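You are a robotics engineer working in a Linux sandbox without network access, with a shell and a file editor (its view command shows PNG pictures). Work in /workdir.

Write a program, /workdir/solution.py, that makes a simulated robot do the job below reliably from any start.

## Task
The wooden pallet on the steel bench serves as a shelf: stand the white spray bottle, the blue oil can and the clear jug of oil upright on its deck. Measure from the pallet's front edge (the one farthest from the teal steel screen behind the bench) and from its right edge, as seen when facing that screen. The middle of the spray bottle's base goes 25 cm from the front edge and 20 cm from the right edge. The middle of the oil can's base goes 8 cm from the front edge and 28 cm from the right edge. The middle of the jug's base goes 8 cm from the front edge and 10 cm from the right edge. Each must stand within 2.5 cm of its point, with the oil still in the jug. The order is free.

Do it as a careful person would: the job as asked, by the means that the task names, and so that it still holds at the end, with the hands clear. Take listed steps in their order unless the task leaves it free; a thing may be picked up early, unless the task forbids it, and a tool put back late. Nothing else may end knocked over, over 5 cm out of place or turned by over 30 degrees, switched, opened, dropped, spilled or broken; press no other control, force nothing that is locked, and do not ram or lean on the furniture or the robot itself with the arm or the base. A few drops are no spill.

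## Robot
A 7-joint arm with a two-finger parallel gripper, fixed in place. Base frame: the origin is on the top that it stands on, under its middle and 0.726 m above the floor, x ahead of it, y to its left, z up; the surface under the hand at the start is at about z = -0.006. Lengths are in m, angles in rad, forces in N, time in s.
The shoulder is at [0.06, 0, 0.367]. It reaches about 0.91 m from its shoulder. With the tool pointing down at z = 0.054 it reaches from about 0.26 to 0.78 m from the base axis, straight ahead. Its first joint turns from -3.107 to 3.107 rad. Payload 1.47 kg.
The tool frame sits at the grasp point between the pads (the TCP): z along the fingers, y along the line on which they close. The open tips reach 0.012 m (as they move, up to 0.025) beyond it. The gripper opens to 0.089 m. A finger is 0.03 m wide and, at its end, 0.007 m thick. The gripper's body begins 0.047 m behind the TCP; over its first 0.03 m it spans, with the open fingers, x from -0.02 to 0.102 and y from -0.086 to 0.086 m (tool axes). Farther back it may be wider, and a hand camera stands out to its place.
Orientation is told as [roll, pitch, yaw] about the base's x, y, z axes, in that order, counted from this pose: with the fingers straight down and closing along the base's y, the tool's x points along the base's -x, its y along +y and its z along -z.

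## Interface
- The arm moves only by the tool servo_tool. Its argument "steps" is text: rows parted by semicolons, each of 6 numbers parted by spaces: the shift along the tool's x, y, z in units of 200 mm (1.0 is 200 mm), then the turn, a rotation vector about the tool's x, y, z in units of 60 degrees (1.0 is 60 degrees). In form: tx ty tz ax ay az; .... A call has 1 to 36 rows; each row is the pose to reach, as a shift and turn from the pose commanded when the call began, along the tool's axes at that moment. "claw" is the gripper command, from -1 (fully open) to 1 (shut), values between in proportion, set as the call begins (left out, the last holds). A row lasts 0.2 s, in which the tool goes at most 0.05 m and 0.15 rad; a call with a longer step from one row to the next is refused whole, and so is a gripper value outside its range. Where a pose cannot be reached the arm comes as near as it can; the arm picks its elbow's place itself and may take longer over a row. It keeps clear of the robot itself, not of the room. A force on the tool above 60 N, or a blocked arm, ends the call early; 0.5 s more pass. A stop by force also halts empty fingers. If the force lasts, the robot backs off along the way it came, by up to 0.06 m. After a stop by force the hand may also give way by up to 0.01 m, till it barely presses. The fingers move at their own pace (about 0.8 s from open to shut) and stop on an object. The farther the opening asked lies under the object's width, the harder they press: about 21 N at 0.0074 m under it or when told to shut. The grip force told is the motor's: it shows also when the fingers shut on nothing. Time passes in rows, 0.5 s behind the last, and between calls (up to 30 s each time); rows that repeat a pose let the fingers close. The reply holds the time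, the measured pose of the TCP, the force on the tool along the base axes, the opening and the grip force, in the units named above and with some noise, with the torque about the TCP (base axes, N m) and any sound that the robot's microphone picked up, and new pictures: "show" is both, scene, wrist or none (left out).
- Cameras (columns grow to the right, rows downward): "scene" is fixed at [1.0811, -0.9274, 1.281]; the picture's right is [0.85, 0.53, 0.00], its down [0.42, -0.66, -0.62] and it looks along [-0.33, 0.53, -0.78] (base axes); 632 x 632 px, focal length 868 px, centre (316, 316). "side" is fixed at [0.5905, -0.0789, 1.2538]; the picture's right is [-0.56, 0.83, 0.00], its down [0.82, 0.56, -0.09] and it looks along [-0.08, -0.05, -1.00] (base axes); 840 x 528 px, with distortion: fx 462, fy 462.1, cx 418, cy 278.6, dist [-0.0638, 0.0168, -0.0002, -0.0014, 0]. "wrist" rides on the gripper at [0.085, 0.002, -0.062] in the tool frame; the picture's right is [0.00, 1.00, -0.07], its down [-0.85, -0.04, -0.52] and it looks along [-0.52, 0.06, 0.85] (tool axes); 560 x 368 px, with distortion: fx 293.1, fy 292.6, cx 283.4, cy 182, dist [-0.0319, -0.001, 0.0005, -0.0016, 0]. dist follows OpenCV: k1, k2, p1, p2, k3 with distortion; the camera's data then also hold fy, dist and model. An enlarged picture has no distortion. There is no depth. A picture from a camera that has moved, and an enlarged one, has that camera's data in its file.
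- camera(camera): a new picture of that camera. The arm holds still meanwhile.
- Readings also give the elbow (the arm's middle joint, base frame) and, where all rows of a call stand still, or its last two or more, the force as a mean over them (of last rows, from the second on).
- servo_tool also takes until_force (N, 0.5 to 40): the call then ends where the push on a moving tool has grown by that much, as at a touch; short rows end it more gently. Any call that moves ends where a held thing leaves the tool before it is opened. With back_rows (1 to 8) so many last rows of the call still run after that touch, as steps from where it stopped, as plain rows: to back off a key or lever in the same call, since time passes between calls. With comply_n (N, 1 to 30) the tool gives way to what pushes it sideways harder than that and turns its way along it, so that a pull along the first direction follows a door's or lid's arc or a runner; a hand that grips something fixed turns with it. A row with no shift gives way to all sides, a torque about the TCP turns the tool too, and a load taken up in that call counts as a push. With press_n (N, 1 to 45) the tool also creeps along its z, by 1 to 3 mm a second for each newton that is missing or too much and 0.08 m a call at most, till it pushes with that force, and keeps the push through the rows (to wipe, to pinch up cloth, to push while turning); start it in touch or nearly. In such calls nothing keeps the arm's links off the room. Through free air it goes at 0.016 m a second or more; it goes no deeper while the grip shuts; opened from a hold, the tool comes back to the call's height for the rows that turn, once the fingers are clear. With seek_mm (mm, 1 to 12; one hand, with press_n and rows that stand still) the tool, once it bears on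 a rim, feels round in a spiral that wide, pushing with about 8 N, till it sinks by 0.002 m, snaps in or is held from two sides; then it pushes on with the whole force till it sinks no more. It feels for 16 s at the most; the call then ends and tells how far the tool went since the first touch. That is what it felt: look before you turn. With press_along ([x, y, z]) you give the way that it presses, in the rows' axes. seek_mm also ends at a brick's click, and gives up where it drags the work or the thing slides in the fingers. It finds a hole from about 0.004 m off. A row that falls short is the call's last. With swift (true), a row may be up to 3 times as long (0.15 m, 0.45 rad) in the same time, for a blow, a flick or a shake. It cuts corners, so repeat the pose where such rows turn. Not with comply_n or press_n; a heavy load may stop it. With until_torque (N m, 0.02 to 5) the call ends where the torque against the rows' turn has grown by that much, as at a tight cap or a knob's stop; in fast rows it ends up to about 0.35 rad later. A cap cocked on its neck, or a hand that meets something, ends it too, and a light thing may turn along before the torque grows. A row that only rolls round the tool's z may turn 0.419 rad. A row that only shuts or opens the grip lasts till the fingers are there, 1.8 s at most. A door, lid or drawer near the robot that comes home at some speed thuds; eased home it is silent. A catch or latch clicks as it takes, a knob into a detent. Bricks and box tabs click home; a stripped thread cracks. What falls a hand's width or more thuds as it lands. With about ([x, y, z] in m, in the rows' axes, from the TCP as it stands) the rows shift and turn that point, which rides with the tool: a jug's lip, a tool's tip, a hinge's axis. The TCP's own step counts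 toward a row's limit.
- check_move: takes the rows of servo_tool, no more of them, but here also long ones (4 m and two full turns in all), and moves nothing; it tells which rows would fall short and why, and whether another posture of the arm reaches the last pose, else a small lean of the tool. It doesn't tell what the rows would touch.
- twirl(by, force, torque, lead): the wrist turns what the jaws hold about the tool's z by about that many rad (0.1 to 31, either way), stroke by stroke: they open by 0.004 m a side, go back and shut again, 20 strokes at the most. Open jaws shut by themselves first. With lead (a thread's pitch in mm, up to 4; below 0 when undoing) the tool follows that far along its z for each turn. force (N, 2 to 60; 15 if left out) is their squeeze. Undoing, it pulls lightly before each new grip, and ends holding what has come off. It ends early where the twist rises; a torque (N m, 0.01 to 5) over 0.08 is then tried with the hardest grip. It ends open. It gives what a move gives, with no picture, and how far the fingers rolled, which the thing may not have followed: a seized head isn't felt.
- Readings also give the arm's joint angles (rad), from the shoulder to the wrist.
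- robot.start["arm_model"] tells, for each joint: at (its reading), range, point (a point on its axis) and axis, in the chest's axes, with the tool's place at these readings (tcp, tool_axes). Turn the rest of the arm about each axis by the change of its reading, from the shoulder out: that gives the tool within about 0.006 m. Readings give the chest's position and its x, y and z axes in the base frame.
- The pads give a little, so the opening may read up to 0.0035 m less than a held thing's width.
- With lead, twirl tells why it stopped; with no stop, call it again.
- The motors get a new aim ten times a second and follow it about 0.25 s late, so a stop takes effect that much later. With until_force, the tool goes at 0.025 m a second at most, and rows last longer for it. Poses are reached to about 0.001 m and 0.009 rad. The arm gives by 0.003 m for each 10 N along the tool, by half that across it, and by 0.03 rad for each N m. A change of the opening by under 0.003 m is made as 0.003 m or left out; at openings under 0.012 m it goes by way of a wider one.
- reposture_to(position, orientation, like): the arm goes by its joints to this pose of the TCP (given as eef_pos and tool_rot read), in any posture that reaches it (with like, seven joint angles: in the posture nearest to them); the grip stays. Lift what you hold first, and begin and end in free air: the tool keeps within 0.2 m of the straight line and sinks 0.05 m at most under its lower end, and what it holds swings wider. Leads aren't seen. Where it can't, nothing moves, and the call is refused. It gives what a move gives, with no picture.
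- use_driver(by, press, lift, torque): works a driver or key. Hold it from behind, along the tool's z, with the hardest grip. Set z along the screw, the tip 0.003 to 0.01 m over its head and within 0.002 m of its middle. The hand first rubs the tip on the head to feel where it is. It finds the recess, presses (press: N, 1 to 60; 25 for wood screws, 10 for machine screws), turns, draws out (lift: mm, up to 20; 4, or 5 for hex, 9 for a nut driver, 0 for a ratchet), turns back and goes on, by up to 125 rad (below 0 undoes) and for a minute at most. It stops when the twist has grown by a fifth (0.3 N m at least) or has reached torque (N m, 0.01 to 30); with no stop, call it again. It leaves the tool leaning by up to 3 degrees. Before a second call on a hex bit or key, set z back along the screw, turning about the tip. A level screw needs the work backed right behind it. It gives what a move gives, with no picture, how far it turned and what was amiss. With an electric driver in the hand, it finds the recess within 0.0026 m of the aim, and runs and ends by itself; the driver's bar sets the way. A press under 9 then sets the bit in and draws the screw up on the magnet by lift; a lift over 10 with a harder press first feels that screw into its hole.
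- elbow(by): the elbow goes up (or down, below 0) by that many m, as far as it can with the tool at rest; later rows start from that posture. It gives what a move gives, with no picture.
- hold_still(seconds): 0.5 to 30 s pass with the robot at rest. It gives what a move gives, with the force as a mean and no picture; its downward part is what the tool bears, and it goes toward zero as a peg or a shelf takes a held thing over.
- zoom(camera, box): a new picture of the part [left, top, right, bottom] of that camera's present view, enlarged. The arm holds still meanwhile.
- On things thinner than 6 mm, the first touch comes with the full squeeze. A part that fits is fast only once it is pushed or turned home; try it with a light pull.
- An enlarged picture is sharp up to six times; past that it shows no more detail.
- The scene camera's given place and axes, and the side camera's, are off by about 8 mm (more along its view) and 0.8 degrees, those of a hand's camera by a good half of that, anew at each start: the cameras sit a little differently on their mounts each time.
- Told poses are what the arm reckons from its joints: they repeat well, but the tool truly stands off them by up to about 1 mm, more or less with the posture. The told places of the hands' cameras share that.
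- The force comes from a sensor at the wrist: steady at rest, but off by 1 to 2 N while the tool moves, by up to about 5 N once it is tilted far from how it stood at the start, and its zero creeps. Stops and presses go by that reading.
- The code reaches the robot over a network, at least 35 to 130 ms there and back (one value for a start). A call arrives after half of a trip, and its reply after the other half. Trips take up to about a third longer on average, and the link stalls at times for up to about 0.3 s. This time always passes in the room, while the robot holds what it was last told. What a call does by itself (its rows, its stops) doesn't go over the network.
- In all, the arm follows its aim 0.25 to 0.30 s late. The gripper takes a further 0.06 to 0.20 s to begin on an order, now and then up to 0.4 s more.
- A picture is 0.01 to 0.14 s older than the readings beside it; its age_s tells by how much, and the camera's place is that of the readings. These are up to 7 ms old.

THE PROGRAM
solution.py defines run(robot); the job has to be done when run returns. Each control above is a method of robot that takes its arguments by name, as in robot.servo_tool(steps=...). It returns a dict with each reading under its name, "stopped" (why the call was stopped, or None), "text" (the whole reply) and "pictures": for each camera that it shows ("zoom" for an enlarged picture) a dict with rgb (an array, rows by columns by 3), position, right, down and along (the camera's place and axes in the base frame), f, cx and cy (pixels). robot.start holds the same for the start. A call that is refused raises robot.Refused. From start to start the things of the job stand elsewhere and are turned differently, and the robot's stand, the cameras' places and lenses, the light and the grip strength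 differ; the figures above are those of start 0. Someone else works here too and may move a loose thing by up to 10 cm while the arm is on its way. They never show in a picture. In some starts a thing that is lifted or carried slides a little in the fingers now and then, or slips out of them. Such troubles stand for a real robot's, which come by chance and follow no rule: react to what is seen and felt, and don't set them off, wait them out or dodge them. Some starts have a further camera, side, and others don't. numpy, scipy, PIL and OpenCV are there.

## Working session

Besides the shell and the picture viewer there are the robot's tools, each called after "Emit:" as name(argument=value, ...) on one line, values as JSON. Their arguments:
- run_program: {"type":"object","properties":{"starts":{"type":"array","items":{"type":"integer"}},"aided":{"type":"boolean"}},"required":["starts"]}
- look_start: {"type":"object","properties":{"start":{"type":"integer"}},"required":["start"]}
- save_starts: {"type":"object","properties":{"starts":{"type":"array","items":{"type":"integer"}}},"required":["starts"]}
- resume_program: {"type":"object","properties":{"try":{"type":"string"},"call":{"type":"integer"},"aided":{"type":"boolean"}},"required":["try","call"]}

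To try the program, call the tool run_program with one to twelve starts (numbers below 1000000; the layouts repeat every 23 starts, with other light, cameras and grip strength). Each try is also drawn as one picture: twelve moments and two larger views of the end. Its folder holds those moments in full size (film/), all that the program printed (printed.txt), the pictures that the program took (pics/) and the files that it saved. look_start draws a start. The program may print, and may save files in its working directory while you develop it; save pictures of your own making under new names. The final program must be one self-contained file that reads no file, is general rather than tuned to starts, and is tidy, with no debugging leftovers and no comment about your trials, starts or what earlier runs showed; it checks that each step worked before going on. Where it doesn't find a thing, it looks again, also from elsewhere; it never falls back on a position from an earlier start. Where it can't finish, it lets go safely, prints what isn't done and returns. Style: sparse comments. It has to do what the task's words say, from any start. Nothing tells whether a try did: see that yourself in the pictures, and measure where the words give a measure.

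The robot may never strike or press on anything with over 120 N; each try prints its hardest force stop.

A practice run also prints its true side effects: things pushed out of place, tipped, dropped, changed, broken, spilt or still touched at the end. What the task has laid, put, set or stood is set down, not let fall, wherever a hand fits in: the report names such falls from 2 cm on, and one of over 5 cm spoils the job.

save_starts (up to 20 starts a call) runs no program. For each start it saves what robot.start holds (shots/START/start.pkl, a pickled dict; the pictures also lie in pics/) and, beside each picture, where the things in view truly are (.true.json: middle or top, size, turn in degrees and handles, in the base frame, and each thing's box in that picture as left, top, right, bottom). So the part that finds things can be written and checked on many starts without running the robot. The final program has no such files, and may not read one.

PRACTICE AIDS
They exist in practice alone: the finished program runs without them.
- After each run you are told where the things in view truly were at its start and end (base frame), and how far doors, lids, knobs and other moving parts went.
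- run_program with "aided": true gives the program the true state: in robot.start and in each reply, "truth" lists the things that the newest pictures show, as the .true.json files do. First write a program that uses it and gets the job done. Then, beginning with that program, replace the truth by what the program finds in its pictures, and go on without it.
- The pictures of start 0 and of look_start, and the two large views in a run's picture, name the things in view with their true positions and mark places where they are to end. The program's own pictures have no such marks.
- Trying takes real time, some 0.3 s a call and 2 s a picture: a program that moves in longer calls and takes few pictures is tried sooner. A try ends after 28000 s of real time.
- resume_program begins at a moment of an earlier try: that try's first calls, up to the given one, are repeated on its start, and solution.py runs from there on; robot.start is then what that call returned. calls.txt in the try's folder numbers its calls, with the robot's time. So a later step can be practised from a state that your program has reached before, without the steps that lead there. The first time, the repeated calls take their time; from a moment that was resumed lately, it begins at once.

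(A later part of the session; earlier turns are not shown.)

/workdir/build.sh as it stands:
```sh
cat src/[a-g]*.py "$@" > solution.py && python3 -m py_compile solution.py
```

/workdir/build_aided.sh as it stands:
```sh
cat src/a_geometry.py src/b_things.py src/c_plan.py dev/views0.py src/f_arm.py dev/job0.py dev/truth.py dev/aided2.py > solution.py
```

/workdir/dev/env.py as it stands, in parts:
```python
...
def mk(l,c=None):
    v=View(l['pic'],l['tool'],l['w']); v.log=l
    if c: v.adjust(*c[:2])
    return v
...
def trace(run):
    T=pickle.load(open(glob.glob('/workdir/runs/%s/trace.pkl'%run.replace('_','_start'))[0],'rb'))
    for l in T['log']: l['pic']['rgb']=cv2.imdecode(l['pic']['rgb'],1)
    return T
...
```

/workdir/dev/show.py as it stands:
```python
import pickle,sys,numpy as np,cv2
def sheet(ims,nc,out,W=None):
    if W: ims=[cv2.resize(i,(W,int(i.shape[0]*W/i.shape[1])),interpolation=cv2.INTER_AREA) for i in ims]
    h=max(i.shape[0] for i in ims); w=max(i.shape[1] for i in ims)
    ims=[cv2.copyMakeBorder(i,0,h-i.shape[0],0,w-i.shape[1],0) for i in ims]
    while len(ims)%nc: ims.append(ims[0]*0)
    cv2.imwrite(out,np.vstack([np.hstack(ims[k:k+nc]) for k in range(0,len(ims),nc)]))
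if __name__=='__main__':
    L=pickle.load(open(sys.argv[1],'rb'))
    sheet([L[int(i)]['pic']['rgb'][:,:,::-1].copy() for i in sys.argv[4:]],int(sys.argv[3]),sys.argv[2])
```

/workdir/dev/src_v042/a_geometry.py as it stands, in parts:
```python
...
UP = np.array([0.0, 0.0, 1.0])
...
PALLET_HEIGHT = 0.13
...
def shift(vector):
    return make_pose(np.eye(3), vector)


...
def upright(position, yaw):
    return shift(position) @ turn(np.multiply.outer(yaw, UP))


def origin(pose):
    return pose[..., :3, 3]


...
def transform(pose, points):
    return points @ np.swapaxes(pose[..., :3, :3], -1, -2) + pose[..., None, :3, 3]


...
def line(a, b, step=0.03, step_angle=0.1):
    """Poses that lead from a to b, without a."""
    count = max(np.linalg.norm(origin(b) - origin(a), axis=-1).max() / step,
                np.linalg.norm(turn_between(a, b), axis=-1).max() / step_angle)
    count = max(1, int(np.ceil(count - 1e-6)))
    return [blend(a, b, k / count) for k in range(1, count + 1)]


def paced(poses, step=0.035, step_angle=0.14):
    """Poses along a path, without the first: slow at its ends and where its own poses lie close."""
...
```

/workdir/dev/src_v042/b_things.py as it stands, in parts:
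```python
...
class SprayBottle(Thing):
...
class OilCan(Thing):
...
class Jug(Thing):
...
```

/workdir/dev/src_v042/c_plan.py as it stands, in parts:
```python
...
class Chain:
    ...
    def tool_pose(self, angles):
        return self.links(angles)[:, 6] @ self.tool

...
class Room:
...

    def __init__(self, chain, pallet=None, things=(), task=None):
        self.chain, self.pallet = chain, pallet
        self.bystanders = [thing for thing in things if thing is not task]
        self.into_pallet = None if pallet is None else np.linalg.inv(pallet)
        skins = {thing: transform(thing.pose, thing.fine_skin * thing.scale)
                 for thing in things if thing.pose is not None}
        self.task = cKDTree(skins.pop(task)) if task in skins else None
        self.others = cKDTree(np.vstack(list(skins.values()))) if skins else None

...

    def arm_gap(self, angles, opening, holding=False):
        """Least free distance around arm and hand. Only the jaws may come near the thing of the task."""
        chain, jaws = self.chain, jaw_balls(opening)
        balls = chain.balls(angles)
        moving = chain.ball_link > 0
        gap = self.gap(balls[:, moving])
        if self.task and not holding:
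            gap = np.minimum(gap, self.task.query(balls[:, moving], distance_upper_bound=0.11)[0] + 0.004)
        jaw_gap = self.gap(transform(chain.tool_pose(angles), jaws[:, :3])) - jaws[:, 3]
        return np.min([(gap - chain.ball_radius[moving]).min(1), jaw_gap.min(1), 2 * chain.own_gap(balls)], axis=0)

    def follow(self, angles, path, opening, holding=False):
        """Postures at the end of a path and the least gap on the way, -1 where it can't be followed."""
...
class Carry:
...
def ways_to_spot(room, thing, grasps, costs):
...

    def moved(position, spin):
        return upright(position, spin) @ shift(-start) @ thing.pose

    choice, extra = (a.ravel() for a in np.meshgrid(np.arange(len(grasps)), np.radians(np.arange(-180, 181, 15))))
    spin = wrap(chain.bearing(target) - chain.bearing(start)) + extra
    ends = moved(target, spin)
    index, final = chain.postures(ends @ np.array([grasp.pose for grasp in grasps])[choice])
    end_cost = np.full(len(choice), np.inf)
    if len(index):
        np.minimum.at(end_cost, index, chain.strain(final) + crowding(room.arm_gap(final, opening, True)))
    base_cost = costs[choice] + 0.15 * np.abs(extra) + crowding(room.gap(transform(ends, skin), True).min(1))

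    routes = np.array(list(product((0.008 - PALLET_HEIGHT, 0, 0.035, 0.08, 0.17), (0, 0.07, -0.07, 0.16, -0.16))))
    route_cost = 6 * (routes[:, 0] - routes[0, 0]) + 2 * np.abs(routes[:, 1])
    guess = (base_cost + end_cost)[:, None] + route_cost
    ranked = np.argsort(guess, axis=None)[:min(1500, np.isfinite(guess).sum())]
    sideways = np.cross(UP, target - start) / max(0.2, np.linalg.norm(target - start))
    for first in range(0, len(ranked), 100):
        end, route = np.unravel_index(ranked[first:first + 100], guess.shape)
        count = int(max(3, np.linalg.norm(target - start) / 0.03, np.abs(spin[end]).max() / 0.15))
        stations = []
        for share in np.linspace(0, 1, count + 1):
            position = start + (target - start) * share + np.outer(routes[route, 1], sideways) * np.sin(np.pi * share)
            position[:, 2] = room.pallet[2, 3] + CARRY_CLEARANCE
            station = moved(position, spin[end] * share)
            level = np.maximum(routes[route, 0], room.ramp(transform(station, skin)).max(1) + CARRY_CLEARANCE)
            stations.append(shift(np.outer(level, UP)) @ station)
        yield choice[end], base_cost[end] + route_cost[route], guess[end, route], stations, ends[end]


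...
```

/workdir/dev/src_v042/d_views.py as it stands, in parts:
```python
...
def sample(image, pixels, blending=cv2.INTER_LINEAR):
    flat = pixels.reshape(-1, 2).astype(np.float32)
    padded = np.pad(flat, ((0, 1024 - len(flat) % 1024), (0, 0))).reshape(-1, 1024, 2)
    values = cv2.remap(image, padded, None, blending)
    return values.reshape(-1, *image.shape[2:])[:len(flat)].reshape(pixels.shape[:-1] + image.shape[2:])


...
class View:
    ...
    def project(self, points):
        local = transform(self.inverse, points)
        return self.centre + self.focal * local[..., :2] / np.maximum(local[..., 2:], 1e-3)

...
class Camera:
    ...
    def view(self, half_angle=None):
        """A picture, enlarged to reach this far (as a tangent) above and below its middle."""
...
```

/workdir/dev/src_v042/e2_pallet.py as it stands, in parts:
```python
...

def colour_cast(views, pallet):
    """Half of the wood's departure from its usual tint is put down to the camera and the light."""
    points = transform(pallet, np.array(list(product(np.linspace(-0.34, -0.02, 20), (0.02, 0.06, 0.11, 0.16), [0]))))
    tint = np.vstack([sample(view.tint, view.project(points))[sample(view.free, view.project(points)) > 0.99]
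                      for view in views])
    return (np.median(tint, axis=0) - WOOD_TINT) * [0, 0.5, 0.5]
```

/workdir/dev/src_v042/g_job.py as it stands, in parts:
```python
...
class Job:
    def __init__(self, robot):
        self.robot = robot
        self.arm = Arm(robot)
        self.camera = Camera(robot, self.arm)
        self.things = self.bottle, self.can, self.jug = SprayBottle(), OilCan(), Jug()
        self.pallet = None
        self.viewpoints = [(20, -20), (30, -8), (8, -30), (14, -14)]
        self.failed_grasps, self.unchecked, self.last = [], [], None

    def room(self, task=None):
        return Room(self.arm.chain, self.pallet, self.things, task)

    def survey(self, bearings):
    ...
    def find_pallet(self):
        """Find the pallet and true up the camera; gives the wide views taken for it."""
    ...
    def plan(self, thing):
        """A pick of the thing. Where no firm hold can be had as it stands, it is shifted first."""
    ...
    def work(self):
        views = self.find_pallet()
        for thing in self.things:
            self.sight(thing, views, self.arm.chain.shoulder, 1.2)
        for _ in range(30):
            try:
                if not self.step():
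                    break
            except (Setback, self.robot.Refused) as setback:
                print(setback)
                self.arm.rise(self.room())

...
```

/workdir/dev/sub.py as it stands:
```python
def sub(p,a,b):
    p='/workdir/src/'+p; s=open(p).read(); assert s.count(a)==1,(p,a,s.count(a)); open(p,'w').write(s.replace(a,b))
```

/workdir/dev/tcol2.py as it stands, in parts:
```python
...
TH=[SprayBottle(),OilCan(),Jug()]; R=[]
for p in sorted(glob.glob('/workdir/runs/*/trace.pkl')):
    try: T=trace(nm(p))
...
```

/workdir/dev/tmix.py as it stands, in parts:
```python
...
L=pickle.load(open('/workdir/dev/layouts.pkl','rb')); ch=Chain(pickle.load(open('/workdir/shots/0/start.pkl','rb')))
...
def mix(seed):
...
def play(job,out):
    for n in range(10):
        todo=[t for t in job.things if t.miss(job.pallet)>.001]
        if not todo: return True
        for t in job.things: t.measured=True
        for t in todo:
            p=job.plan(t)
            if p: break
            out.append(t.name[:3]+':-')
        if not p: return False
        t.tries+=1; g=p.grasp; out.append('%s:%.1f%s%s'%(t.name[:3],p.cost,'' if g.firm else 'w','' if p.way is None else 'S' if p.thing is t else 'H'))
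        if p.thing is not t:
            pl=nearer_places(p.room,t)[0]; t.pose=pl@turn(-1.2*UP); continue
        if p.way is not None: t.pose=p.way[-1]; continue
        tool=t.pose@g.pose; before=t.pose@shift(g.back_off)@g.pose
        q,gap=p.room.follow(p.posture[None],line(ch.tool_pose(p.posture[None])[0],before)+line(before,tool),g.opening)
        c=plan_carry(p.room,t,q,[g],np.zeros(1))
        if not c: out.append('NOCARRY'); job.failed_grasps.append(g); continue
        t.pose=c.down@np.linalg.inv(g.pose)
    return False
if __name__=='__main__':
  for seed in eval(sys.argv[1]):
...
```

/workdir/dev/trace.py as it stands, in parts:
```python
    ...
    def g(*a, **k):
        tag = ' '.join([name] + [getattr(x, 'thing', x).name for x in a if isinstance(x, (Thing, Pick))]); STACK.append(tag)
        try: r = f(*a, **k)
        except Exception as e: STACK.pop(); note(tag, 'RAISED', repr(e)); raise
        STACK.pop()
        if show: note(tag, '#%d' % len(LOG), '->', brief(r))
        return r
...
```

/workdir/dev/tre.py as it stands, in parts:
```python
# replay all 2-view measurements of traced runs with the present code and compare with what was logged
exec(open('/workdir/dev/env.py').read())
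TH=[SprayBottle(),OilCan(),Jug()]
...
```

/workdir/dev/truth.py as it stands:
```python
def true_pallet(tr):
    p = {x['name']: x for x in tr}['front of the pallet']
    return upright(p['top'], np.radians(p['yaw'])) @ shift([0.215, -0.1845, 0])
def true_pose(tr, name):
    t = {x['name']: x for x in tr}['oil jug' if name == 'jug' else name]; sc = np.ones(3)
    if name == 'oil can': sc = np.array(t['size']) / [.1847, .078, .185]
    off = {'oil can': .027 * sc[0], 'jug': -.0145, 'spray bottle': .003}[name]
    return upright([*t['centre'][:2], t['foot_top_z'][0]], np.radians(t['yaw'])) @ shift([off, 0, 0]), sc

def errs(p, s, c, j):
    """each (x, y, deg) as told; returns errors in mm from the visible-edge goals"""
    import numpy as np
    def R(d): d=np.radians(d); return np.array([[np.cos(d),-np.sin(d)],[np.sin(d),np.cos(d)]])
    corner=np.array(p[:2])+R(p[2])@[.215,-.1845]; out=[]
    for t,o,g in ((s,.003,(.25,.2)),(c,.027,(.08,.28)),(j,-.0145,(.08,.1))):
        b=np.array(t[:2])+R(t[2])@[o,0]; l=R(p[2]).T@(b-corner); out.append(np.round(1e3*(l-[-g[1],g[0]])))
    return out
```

```bash
cd /workdir && cat > /tmp/a.py <<'E'
exec(open('/workdir/dev/env.py').read())
runs={}
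for p in sorted(glob.glob('/workdir/runs/*/trace.pkl')):
    n=p.split('/')[-2]; runs[int(n.split('start')[1])%23]=n.replace('_start','_')
xs,ys=np.arange(-0.6,0,0.008),np.arange(-0.3,-0.02,0.008)
ims=[]
for k in sorted(runs):
    T=trace(runs[k]); c=T['cal']; V=[mk(l,c) for l in T['log'][:8]]
    P=transform(c[2],np.array(list(product(xs,ys,[0.01-PALLET_HEIGHT]))))
    like=[];seen=[]
    for v in V[:5]:
        px=v.project(P); t=sample(v.tint,px)-c[1]
        seen.append(sample(v.free,px)>.99); like.append(sample(v.colours['wood'],px))
    seen=np.array(seen); like=np.array(like)
    m=np.where(seen,like,1).min(0)*(seen.sum(0)>1)
    loc=transform(np.linalg.inv(c[2]),P); w=np.linalg.norm((loc[:,:2]-[-.305,-.056])/[.045,.015],axis=1)<1
    print(k,runs[k],'seen',seen[:,w].sum(0).min(),'wrapper %.2f'%np.median(m[w]),'hits',(m[w]>.3).sum(),'/',w.sum(),'far hits',((m>.3)&(np.linalg.norm(loc[:,:2]-[-.305,-.056],axis=1)>.07)).sum())
    im=(m.reshape(len(xs),len(ys)).T[::-1].clip(0,1)*255).astype(np.uint8); ims.append(np.pad(cv2.resize(im,None,fx=3,fy=3,interpolation=0),2,constant_values=128))
while len(ims)%4: ims.append(ims[0]*0)
cv2.imwrite('/tmp/a.png',np.vstack([np.hstack(ims[i:i+4]) for i in range(0,len(ims),4)]))
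E
OMP_NUM_THREADS=1 python3 /tmp/a.py
```

```text
0 026_2300 seen 3 wrapper 0.86 hits 36 / 36 far hits 0
1 025_1082 seen 3 wrapper 0.88 hits 36 / 36 far hits 4
2 026_2302 seen 3 wrapper 0.71 hits 28 / 36 far hits 0
3 026_2303 seen 3 wrapper 0.53 hits 23 / 36 far hits 0
4 026_2304 seen 3 wrapper 0.68 hits 34 / 36 far hits 0
5 026_2305 seen 3 wrapper 0.93 hits 35 / 36 far hits 0
6 026_2306 seen 2 wrapper 0.83 hits 36 / 36 far hits 0
7 027_2307 seen 4 wrapper 0.81 hits 36 / 36 far hits 0
8 026_2308 seen 3 wrapper 0.89 hits 36 / 36 far hits 0
9 026_2309 seen 3 wrapper 0.81 hits 36 / 36 far hits 0
10 026_2310 seen 3 wrapper 0.85 hits 34 / 36 far hits 7
11 026_2311 seen 3 wrapper 0.87 hits 36 / 36 far hits 0
12 027_2312 seen 3 wrapper 0.86 hits 35 / 36 far hits 0
13 027_2313 seen 2 wrapper 0.78 hits 36 / 36 far hits 0
14 027_2314 seen 3 wrapper 0.90 hits 36 / 36 far hits 14
15 027_2315 seen 3 wrapper 0.59 hits 34 / 36 far hits 0
16 027_2316 seen 3 wrapper 0.80 hits 36 / 36 far hits 0
17 040_3467 seen 4 wrapper 0.65 hits 35 / 36 far hits 117
18 027_2318 seen 3 wrapper 0.82 hits 36 / 36 far hits 0
19 037_2319 seen 2 wrapper 0.82 hits 33 / 36 far hits 2
20 037_2320 seen 3 wrapper 0.86 hits 36 / 36 far hits 1
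21 027_2321 seen 3 wrapper 0.85 hits 36 / 36 far hits 0
22 037_2322 seen 3 wrapper 0.86 hits 35 / 36 far hits 0
```

View /tmp/a.png

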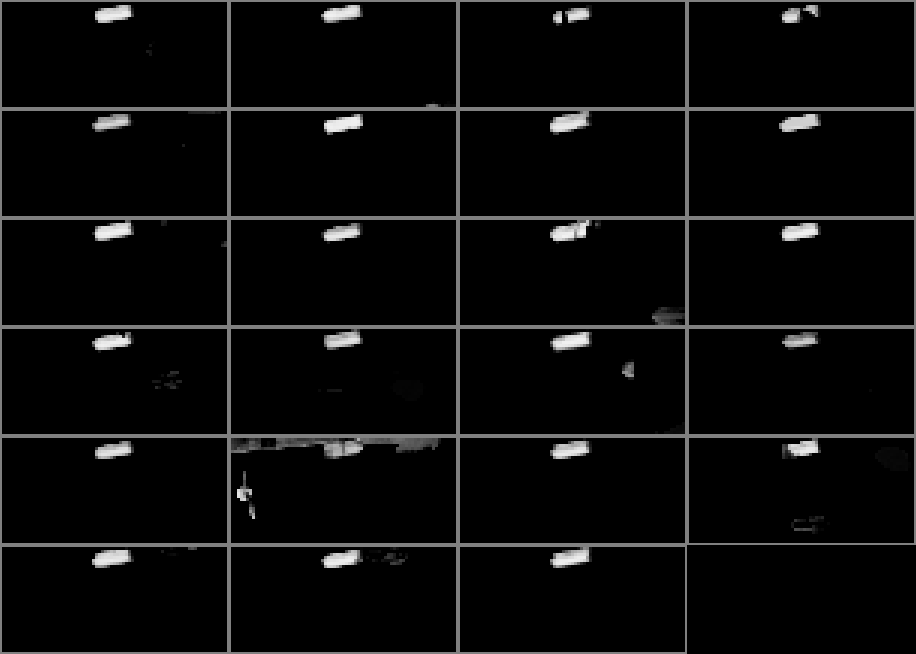

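```bash
cd /workdir && cat > /tmp/e.py <<'E'
exec(open('dev/sub.py').read())
sub('e2_pallet.py','''def colour_cast(''','''def spot_litter(views, pallet):
    """Points on the bench before the pallet at which the views agree on something like paper or card."""
    grid = product(np.arange(-0.6, 0, 0.008), np.arange(-0.3, -0.02, 0.008), [0.01 - PALLET_HEIGHT])
    points = transform(pallet, np.array(list(grid)))
    seen = np.array([sample(view.free, view.project(points)) > 0.99 for view in views])
    alike = np.array([sample(view.colours["wood"], view.project(points)) > 0.55 for view in views])
    return points[(alike | ~seen).all(0) & (seen.sum(0) > 1)]


def colour_cast(''')
sub('c_plan.py','''things=(), task=None):
        self.chain, self.pallet = chain, pallet
''','''things=(), task=None, litter=()):
        self.chain, self.pallet, self.litter = chain, pallet, np.reshape(litter, (-1, 3))
''')
sub('c_plan.py','''    def arm_gap(self''','''    def overhang(self, points):
        """How closely a thing that is carried through these points passes over litter, from 0 to 1."""
        return 1 - np.linalg.norm((points[:, None] - self.litter)[..., :2], axis=2).min(initial=0.07) / 0.07

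    def arm_gap(self''')
sub('c_plan.py','''    def moved(position, spin):
        return upright(position, spin) @ shift(-start) @ thing.pose
''','''    def moved(position, spin):
        return upright(position, spin) @ shift(-start) @ thing.pose

    def track(share, bulge):
        sideways = np.cross(UP, target - start) / max(0.2, np.linalg.norm(target - start))
        return start + np.outer(share, target - start) + np.outer(bulge * np.sin(np.pi * share), sideways)
''')
sub('c_plan.py','''    routes = np.array(list(product((0.008 - PALLET_HEIGHT, 0, 0.035, 0.08, 0.17), (0, 0.07, -0.07, 0.16, -0.16))))
    route_cost = 6 * (routes[:, 0] - routes[0, 0]) + 2 * np.abs(routes[:, 1])
''','''    routes = np.array(list(product((0.008 - PALLET_HEIGHT, 0, 0.035, 0.08, 0.17), np.linspace(-0.18, 0.18, 7))))
    route_cost = (6 * (routes[:, 0] - routes[0, 0]) + 2 * np.abs(routes[:, 1])
                  + [room.overhang(track(np.linspace(0, 1, 40), bulge)) for bulge in routes[:, 1]])
''')
sub('c_plan.py','''[:min(1500, np.isfinite(guess).sum())]
    sideways = np.cross(UP, target - start) / max(0.2, np.linalg.norm(target - start))
''','''[:min(2100, np.isfinite(guess).sum())]
''')
sub('c_plan.py','''            position = start + (target - start) * share + np.outer(routes[route, 1], sideways) * np.sin(np.pi * share)
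''','''            position = track(share, routes[route, 1])
''')
sub('g_job.py','''        self.pallet = None
        self.viewpoints''','''        self.pallet, self.litter = None, ()
        self.viewpoints''')
sub('g_job.py','''self.things, task)
''','''self.things, task, self.litter)
''')
sub('g_job.py','''        views = self.find_pallet()
''','''        views = self.find_pallet()
        self.litter = spot_litter(views, self.pallet)
''')
E
python3 /tmp/e.py && awk 'length>120' src/*.py; sh build.sh dev/trace.py
cat > dev/tlit.py <<'E'
# planner on the 23 layouts (and mixes) with and without litter: grasp, cost, least distance of the base from the wrapper, least gaps
import sys
src=open('/workdir/dev/tmix.py').read().split("if __name__")[0]
src=src.replace("        t.pose=c.down@","""        way=origin(np.array(paced(c.across,step=.01))@np.linalg.inv(g.pose))
        out[-1]+='(%.0f|%.0f)'%(1e3*np.linalg.norm((way[:,None]-job.wr)[...,:2],axis=2).min(),1e3*p.room.follow(q,line(tool,c.across[0])+c.across,g.opening,True)[1][0])
        t.pose=c.down@""")
exec(src)
def lay(k):
    job=Job.__new__(Job); job.arm=A; job.things=job.bottle,job.can,job.jug=SprayBottle(),OilCan(),Jug(); job.failed_grasps=[]
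    job.pallet,ps=L[k]
    for t,(p,sc) in zip(job.things,ps): t.pose,t.scale=p,sc
    return job
for k in eval(sys.argv[1]):
    job=lay(k) if k<23 else mix(k); out=[]; t0=time.time()
    job.wr=transform(job.pallet@upright([-.305,-.056,-.12],.2),np.array(list(product(np.linspace(-.047,.047,12),(-.016,0,.016),[0]))))
    job.litter=job.wr if int(sys.argv[2]) else ()
    ok=play(job,out); print(k,'OK' if ok else 'FAIL',*out,'%.0fs'%(time.time()-t0),flush=True)
E
export OMP_NUM_THREADS=1; python3 dev/tlit.py 'range(23)' 0 > /tmp/l0.txt & python3 dev/tlit.py 'range(23)' 1 > /tmp/l1.txt; wait; paste -d'#' <(sed 's/ jug:[^ ]*//' /tmp/l0.txt) <(sed 's/ jug:[^ ]*//' /tmp/l1.txt)
```

```text
0 OK spr:1.3(87|51) oil:1.9(26|29) 9s#0 OK spr:1.3(87|51) oil:2.5(26|29) 9s
1 OK spr:1.6(136|55) oil:2.8H oil:3.3(2|33) 22s#1 OK spr:1.6(136|55) oil:2.8H oil:3.6(69|33) 21s
2 OK spr:2.7(162|55) oil:7.4wS oil:1.8(45|39) 22s#2 OK spr:2.7(162|55) oil:7.4wS oil:2.0(91|39) 22s
3 OK spr:1.6(163|66) oil:2.9(1|38) 10s#3 OK spr:1.6(163|66) oil:3.2(66|38) 10s
4 OK spr:1.7(171|54) oil:2.6(53|37) 8s#4 OK spr:1.7(171|54) oil:2.7(93|37) 8s
5 OK spr:1.8(189|40) oil:2.4(4|30) 7s#5 OK spr:1.8(189|40) oil:2.7(83|30) 8s
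6 OK spr:2.0(252|46) oil:8.0wS oil:3.1(84|29) 27s#6 OK spr:2.0(252|46) oil:8.0wS oil:3.1(84|29) 26s
7 OK spr:2.3(148|57) oil:3.6(35|23) 9s#7 OK spr:2.3(148|57) oil:3.8(96|25) 9s
8 OK spr:2.0(201|58) oil:7.5wS oil:2.1(32|31) 25s#8 OK spr:2.0(201|58) oil:7.5wS oil:2.2(82|31) 26s
9 OK spr:1.4(170|54) oil:2.7(14|38) 10s#9 OK spr:1.4(170|54) oil:2.9(63|38) 10s
10 OK spr:1.4(202|62) oil:12.0wS oil:2.3(4|24) 26s#10 OK spr:1.4(202|62) oil:12.0wS oil:2.8(53|22) 26s
11 OK spr:2.8(258|62) oil:2.9(18|23) 9s#11 OK spr:2.8(258|62) oil:3.0(108|27) 9s
12 OK spr:1.1(97|47) oil:3.1 NOCARRY oil:3.8 NOCARRY oil:4.5 NOCARRY oil:5.2 NOCARRY oil:5.9 NOCARRY oil:6.3(2|21) 13s#12 OK spr:1.1(97|47) oil:3.6 NOCARRY oil:4.3 NOCARRY oil:5.0 NOCARRY oil:5.7 NOCARRY oil:6.4 NOCARRY oil:6.6(72|21) 13s
13 OK spr:1.6(2|50) oil:12.0wS oil:3.1(3|40) 41s#13 OK spr:2.3(15|50) oil:12.0wS oil:4.0(3|40) 42s
14 OK spr:1.9(120|53) oil:2.3(52|27) 9s#14 OK spr:1.9(120|53) oil:2.6(52|27) 9s
15 OK spr:1.5(140|50) oil:2.2(3|21) 10s#15 OK spr:1.5(140|50) oil:2.5(72|37) 9s
16 OK spr:2.1(229|62) oil:2.1(2|43) 8s#16 OK spr:2.1(229|62) oil:2.6(65|43) 8s
17 OK spr:2.2(164|64) oil:14.7wS oil:7.8(73|38) 55s#17 OK spr:2.2(164|64) oil:14.7wS oil:7.8(73|38) 56s
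18 OK spr:1.9(146|46) oil:4.6(28|20) 9s#18 OK spr:1.9(146|46) oil:4.6(98|19) 9s
19 OK spr:1.1(12|90) oil:11.6wS oil:2.7(1|21) 34s#19 OK spr:1.9(12|90) oil:11.6wS oil:3.7(1|21) 35s
20 OK spr:1.2(136|51) oil:1.8(1|50) 8s#20 OK spr:1.2(136|51) oil:2.1(68|50) 8s
21 OK spr:1.1(74|80) oil:2.2(4|44) 8s#21 OK spr:1.1(74|80) oil:2.6(60|51) 8s
22 OK spr:2.6(133|50) oil:3.2(2|43) 7s#22 OK spr:2.6(133|50) oil:3.5(79|43) 7s
```

```bash
cd /workdir && cat > /tmp/d.py <<'E'
import sys
sys.argv=['','[]','1']
exec(open('/workdir/dev/tlit.py').read())
job=lay(12); job.litter=()
t=job.bottle; p=job.plan(t); g=p.grasp
tool=t.pose@g.pose; before=t.pose@shift(g.back_off)@g.pose
q,gap=p.room.follow(p.posture[None],line(ch.tool_pose(p.posture[None])[0],before)+line(before,tool),g.opening)
c=plan_carry(p.room,t,q,[g],np.zeros(1)); t.pose=c.down@np.linalg.inv(g.pose)
t=job.can
_pc=plan_carry
def plan_carry(room,thing,angles,grasps,costs,way=None):
    c=_pc(room,thing,angles,grasps,costs,way)
    if c: print('planned',angles[c.choice],c.cost)
    return c
p=job.plan(t); g=p.grasp
tool=t.pose@g.pose; before=t.pose@shift(g.back_off)@g.pose
print('above',p.posture, origin(tool), ch.low, ch.high)
q=p.posture[None]
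for pose in line(ch.tool_pose(p.posture[None])[0],before)+line(before,tool):
    q,gap=p.room.follow(q,[pose],g.opening); print(origin(pose),q[0],gap*1e3)
print(plan_carry(p.room,t,q,[g],np.zeros(1)))
E
OMP_NUM_THREADS=1 python3 /tmp/d.py | cut -c1-200 | head -30
```

```text
planned [ 0.15  1.15  0.66  1.5  -2.57  0.28  1.93] 3.060993641996826
above [-0.12  0.32  0.86  1.96 -0.8   0.14  0.56] [0.58 0.48 0.07] [-2.99 -1.96 -2.99  0.01 -2.99 -1.6  -2.99] [2.99 2.   2.99 3.1  2.99 3.05 2.99]
[0.55 0.45 0.37] [-0.    0.34  0.71  1.97 -0.92  0.07  0.68] [76.11]
[0.55 0.45 0.35] [ 0.14  0.36  0.54  1.96 -1.07  0.01  0.84] [67.6]
[0.55 0.45 0.32] [ 0.32  0.39  0.31  1.93 -1.27 -0.06  1.06] [58.57]
[0.55 0.45 0.29] [ 0.52  0.45  0.07  1.81 -1.74 -0.14  1.59] [-1000.]
[0.55 0.45 0.26] [ 0.36  0.52  0.29  1.76 -2.09 -0.05  1.87] [57.02]
[0.55 0.45 0.24] [ 0.26  0.59  0.42  1.75 -2.25  0.03  1.96] [61.06]
[0.55 0.45 0.21] [ 0.21  0.66  0.5   1.75 -2.36  0.09  2.02] [63.75]
[0.55 0.45 0.18] [ 0.17  0.73  0.56  1.75 -2.45  0.15  2.06] [65.57]
[0.55 0.45 0.15] [ 0.15  0.81  0.59  1.74 -2.52  0.2   2.09] [66.76]
[0.55 0.45 0.13] [ 0.14  0.88  0.61  1.73 -2.59  0.25  2.11] [56.62]
[0.55 0.45 0.1 ] [ 0.13  0.95  0.63  1.71 -2.65  0.29  2.13] [39.73]
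[0.56 0.47 0.08] [ 0.18  1.03  0.6   1.6  -2.64  0.27  2.1 ] [46.]
[0.58 0.48 0.07] [ 0.22  1.11  0.57  1.48 -2.61  0.24  2.06] [39.81]
planned [ 0.22  1.11  0.57  1.48 -2.61  0.24  2.06] 1.2624023512830975
Carry(cost=np.float64(1.2624023512830975), choice=np.int64(0), across=[array([[ 0.45,  0.71,  0.54,  0.58],
       [ 0.45, -0.71,  0.54,  0.48],
       [ 0.77,  0.  , -0.64,  0.23],
       [ 0.  ,  0.  ,  0.  ,  1.  ]]), array([[ 0.47,  0.68,  0.56,  0.6 ],
       [ 0.44, -0.73,  0.52,  0.47],
       [ 0.77,  0.  , -0.64,  0.23],
       [ 0.  ,  0.  ,  0.  ,  1.  ]]), array([[ 0.49,  0.65,  0.58,  0.63],
       [ 0.42, -0.76,  0.5 ,  0.46],
       [ 0.77,  0.  , -0.64,  0.23],
       [ 0.  ,  0.  ,  0.  ,  1.  ]]), array([[ 0.5 ,  0.62,  0.6 ,  0.66],
       [ 0.4 , -0.78,  0.48,  0.45],
       [ 0.77,  0.  , -0.64,  0.23],
       [ 0.  ,  0.  ,  0.  ,  1.  ]]), array([[ 0.52,  0.59,  0.62,  0.69],
       [ 0.38, -0.81,  0.45,  0.43],
```

```bash
cd /workdir && export OMP_NUM_THREADS=1; python3 dev/tlit.py 'range(23,46)' 1 > /tmp/l0.txt & python3 dev/tlit.py 'range(46,69)' 1 > /tmp/l1.txt; wait; cat /tmp/l0.txt /tmp/l1.txt | awk '{print $2}' | sort | uniq -c; grep -h "FAIL\|NOCARRY" /tmp/l0.txt /tmp/l1.txt | cut -c1-200
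```

```text
Traceback (most recent call last):
  File "/workdir/dev/tlit.py", line 14, in <module>
    job=lay(k) if k<23 else mix(k); out=[]; t0=time.time()
                            ~~~^^^
  File "<string>", line 17, in mix
  File "<string>", line 1375, in room
AttributeError: 'Job' object has no attribute 'litter'
Traceback (most recent call last):
  File "/workdir/dev/tlit.py", line 14, in <module>
    job=lay(k) if k<23 else mix(k); out=[]; t0=time.time()
                            ~~~^^^
  File "<string>", line 17, in mix
  File "<string>", line 1375, in room
AttributeError: 'Job' object has no attribute 'litter'
```

Emit:
run_program(starts=[450276,135007])

```text
start 450276: the program ran to its end; ended at 284 s after 150 calls; force stops 0; side effects: none; picture: runs/043_start450276/film.png
truly, at the start (base frame, m): spray bottle middle [0.358, 0.137, 0.126], turned 179.0 degrees; front of the pallet top [0.689, -0.38, 0.121], turned 180.0 degrees; oil can middle [0.717, 0.028, 0.085], turned -88.0 degrees; oil jug middle [0.242, 0.008, 0.063], turned -178.0 degrees; flapped carton left flap middle [0.133, -0.418, 0.119], turned to 130.0 degrees (shut 0.0, open 130.0); rusty steel sleeve middle [0.282, -0.373, 0.083], turned 147.0 degrees; steel sleeve middle [0.331, -0.364, 0.081], turned 134.0 degrees; crumpled plastic bag middle [0.02, -0.415, 0.113]; steel sleeve middle [0.271, -0.342, 0.057], turned -8.0 degrees; steel sleeve middle [0.301, -0.347, 0.058], turned -61.0 degrees; steel sleeve middle [0.36, -0.408, 0.071], turned -163.0 degrees; steel sleeve middle [0.231, -0.485, 0.054], turned -95.0 degrees; steel sleeve middle [0.278, -0.451, 0.05], turned -102.0 degrees; steel sleeve middle [0.255, -0.424, 0.043], turned -94.0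 degrees; steel sleeve middle [0.341, -0.361, 0.059], turned -90.0 degrees; steel sleeve middle [0.289, -0.495, 0.056], turned -114.0 degrees
truly, at the end (base frame, m): spray bottle middle [0.676, -0.447, 0.256], turned 149.0 degrees; front of the pallet top [0.689, -0.38, 0.121], turned 180.0 degrees; oil can middle [0.77, -0.253, 0.215], turned -124.0 degrees; oil jug middle [0.557, -0.269, 0.193], turned 164.0 degrees; spray bottle trigger middle [0.708, -0.466, 0.346], turned to -0.0 degrees (shut 0.0, open 20.0); lined carton right flap middle [0.876, -0.416, 0.228], turned to 256.0 degrees (shut 0.0, open 256.0); lined carton near flap middle [1.009, -0.179, 0.266], turned to 186.0 degrees (shut 0.0, open 186.0); paper wrapper middle [0.937, -0.285, 0.156], its own corners [[0.89, -0.302, 0.158], [0.983, -0.288, 0.158], [0.985, -0.269, 0.15], [0.889, -0.276, 0.15]], 29% lying open; paper wrapper middle [0.936, -0.269, 0.136], its own corners [[0.982, -0.253, 0.14], [0.888, -0.264, 0.14], [0.889, -0.288, 0.129], [0.985, -0.277, 0.13]], 30% lying open; paper wrapper middle [0.94, -0.315, 0.157], its own corners [[0.987, -0.3, 0.161], [0.893, -0.311, 0.161], [0.893, -0.331, 0.149], [0.988, -0.323, 0.148]], 28% lying open; paper wrapper middle [0.939, -0.303, 0.136], its own corners [[0.892, -0.32, 0.14], [0.987, -0.309, 0.14], [0.986, -0.285, 0.128], [0.89, -0.296, 0.131]], 29% lying open; paper wrapper middle [0.942, -0.33, 0.136], its own corners [[0.989, -0.314, 0.14], [0.894, -0.325, 0.14], [0.895, -0.349, 0.129], [0.99, -0.338, 0.131]], 28% lying open; paper wrapper middle [0.946, -0.376, 0.156], its own corners [[0.899, -0.393, 0.159], [0.992, -0.379, 0.158], [0.993, -0.36, 0.151], [0.897, -0.368, 0.151]], 28% lying open; paper wrapper middle [0.945, -0.363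, 0.136], its own corners [[0.898, -0.379, 0.142], [0.993, -0.367, 0.141], [0.992, -0.346, 0.129], [0.896, -0.356, 0.129]], 29% lying open; loose paper wrapper middle [0.78, -0.14, 0.0], its own corners [[0.825, -0.118, -0.005], [0.731, -0.138, -0.005], [0.738, -0.172, -0.009], [0.832, -0.152, -0.007]], 38% lying open; paper wrapper middle [0.949, -0.406, 0.156], its own corners [[0.996, -0.39, 0.16], [0.902, -0.402, 0.159], [0.902, -0.422, 0.146], [0.997, -0.415, 0.148]], 29% lying open
truly, parts that move: flapped carton left flap turns from 0 (shut) to 130 (open) degrees: 130 at the start, 130 to 130 on the way, 130 at the end; spray bottle trigger turns from 0 (shut) to 20 (open) degrees: -0 at the start, -0 to -0 on the way, -0 at the end; lined carton right flap turns from 0 (shut) to 256 (open) degrees: 256 at the start, 256 to 256 on the way, 256 at the end; lined carton near flap turns from 0 (shut) to 186 (open) degrees: 186 at the start, 186 to 186 on the way, 186 at the end; flapped carton near flap turns from 0 (shut) to 186 (open) degrees: 186 at the start, 186 to 186 on the way, 186 at the end
The spray bottle stands 2 mm from its point.
The oil can stands 1 mm from its point.
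The jug stands 3 mm from its point.

start 135007: the program ran to its end; ended at 294 s after 149 calls; force stops 0; side effects: none; picture: runs/043_start135007/film.png
truly, at the start (base frame, m): spray bottle middle [0.652, 0.285, 0.129], turned -138.0 degrees; front of the pallet top [0.867, 0.179, 0.124], turned -139.0 degrees; oil can middle [0.598, 0.567, 0.082], turned -47.0 degrees; oil jug middle [0.337, 0.094, 0.066], turned -142.0 degrees; flapped carton left flap middle [0.475, -0.217, 0.122], turned to 130.0 degrees (shut 0.0, open 130.0); crumpled plastic bag middle [0.387, -0.289, 0.116]; flapped carton near flap middle [0.305, -0.157, 0.087], turned to 186.0 degrees (shut 0.0, open 186.0); rusty steel sleeve middle [0.563, -0.038, 0.086], turned -169.0 degrees
truly, at the end (base frame, m): spray bottle middle [0.907, 0.115, 0.259], turned -122.0 degrees; front of the pallet top [0.867, 0.179, 0.124], turned -139.0 degrees; oil can middle [0.833, 0.324, 0.212], turned -68.0 degrees; oil jug middle [0.701, 0.169, 0.196], turned -134.0 degrees; spray bottle trigger middle [0.926, 0.146, 0.349], turned to -0.0 degrees (shut 0.0, open 20.0); lined carton right flap middle [1.031, 0.275, 0.231], turned to 256.0 degrees (shut 0.0, open 256.0); paper wrapper middle [0.99, 0.414, 0.159], its own corners [[0.966, 0.371, 0.161], [1.027, 0.442, 0.16], [1.015, 0.458, 0.153], [0.948, 0.389, 0.153]], 29% lying open; lined carton near flap middle [0.974, 0.541, 0.269], turned to 186.0 degrees (shut 0.0, open 186.0); paper wrapper middle [1.012, 0.394, 0.16], its own corners [[1.037, 0.436, 0.164], [0.974, 0.365, 0.164], [0.987, 0.35, 0.152], [1.054, 0.419, 0.151]], 28% lying open; paper wrapper middle [1.023, 0.383, 0.139], its own corners [[1.047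, 0.426, 0.143], [0.984, 0.355, 0.143], [1.0, 0.338, 0.132], [1.065, 0.409, 0.134]], 28% lying open; paper wrapper middle [1.057, 0.351, 0.159], its own corners [[1.033, 0.308, 0.161], [1.093, 0.38, 0.161], [1.081, 0.395, 0.154], [1.015, 0.326, 0.154]], 28% lying open; paper wrapper middle [1.047, 0.361, 0.139], its own corners [[1.022, 0.318, 0.145], [1.086, 0.389, 0.144], [1.071, 0.404, 0.132], [1.006, 0.333, 0.132]], 29% lying open; loose paper wrapper middle [0.776, 0.419, 0.003], its own corners [[0.795, 0.465, -0.002], [0.738, 0.388, -0.003], [0.765, 0.367, -0.006], [0.823, 0.444, -0.004]], 38% lying open; paper wrapper middle [1.079, 0.331, 0.159], its own corners [[1.104, 0.374, 0.163], [1.041, 0.303, 0.162], [1.054, 0.288, 0.149], [1.121, 0.356, 0.151]], 29% lying open; paper wrapper middle [1.092, 0.318, 0.139], its own corners [[1.067, 0.276, 0.144], [1.131, 0.347, 0.144], [1.116, 0.362, 0.131], [1.051, 0.291, 0.132]], 28% lying open; steel sleeve middle [1.078, 0.466, 0.161], turned -133.0 degrees
truly, parts that move: flapped carton left flap turns from 0 (shut) to 130 (open) degrees: 130 at the start, 130 to 130 on the way, 130 at the end; flapped carton near flap turns from 0 (shut) to 186 (open) degrees: 186 at the start, 186 to 186 on the way, 186 at the end; spray bottle trigger turns from 0 (shut) to 20 (open) degrees: -0 at the start, -0 to -0 on the way, -0 at the end; lined carton near flap turns from 0 (shut) to 186 (open) degrees: 186 at the start, 186 to 186 on the way, 186 at the end; lined carton right flap turns from 0 (shut) to 256 (open) degrees: 256 at the start, 256 to 256 on the way, 256 at the end
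The spray bottle stands 10 mm from its point.
The oil can stands 3 mm from its point.
The jug stands 2 mm from its point.
```

```bash
cd /workdir && sed -i 's/job.failed_grasps=\[\]$/job.failed_grasps=[]; job.litter=()/' dev/tmix.py && export OMP_NUM_THREADS=1; python3 dev/tlit.py 'range(23,46)' 1 > /tmp/l0.txt & python3 dev/tlit.py 'range(46,69)' 1 > /tmp/l1.txt; wait; cat /tmp/l0.txt /tmp/l1.txt | awk '{print $2}' | sort | uniq -c; grep -h "FAIL\|NOCARRY" /tmp/l0.txt /tmp/l1.txt | cut -c1-200; sh build.sh; awk 'length>120' solution.py; grep -c "pickle\|Spy\|truth" solution.py; python3 -c "
import random
random.seed(12)
l=list(range(23)); random.shuffle(l)
print([23*random.randrange(300,40000)+k for k in l], l)"
```

```text
     46 OK
65 OK spr:2.0(89|54) oil:4.0 NOCARRY oil:4.7 NOCARRY oil:5.0(56|15) jug:0.7(184|51) 8s
0
[518905, 323839, 95571, 875443, 307810, 119360, 780947, 514875, 616789, 138555, 34946, 98523, 774006, 343408, 144033, 645721, 675763, 176514, 644809, 210484, 820104, 477994, 848232] [2, 22, 6, 17, 1, 13, 5, 20, 21, 3, 9, 14, 10, 18, 7, 19, 0, 12, 4, 11, 16, 8, 15]
```

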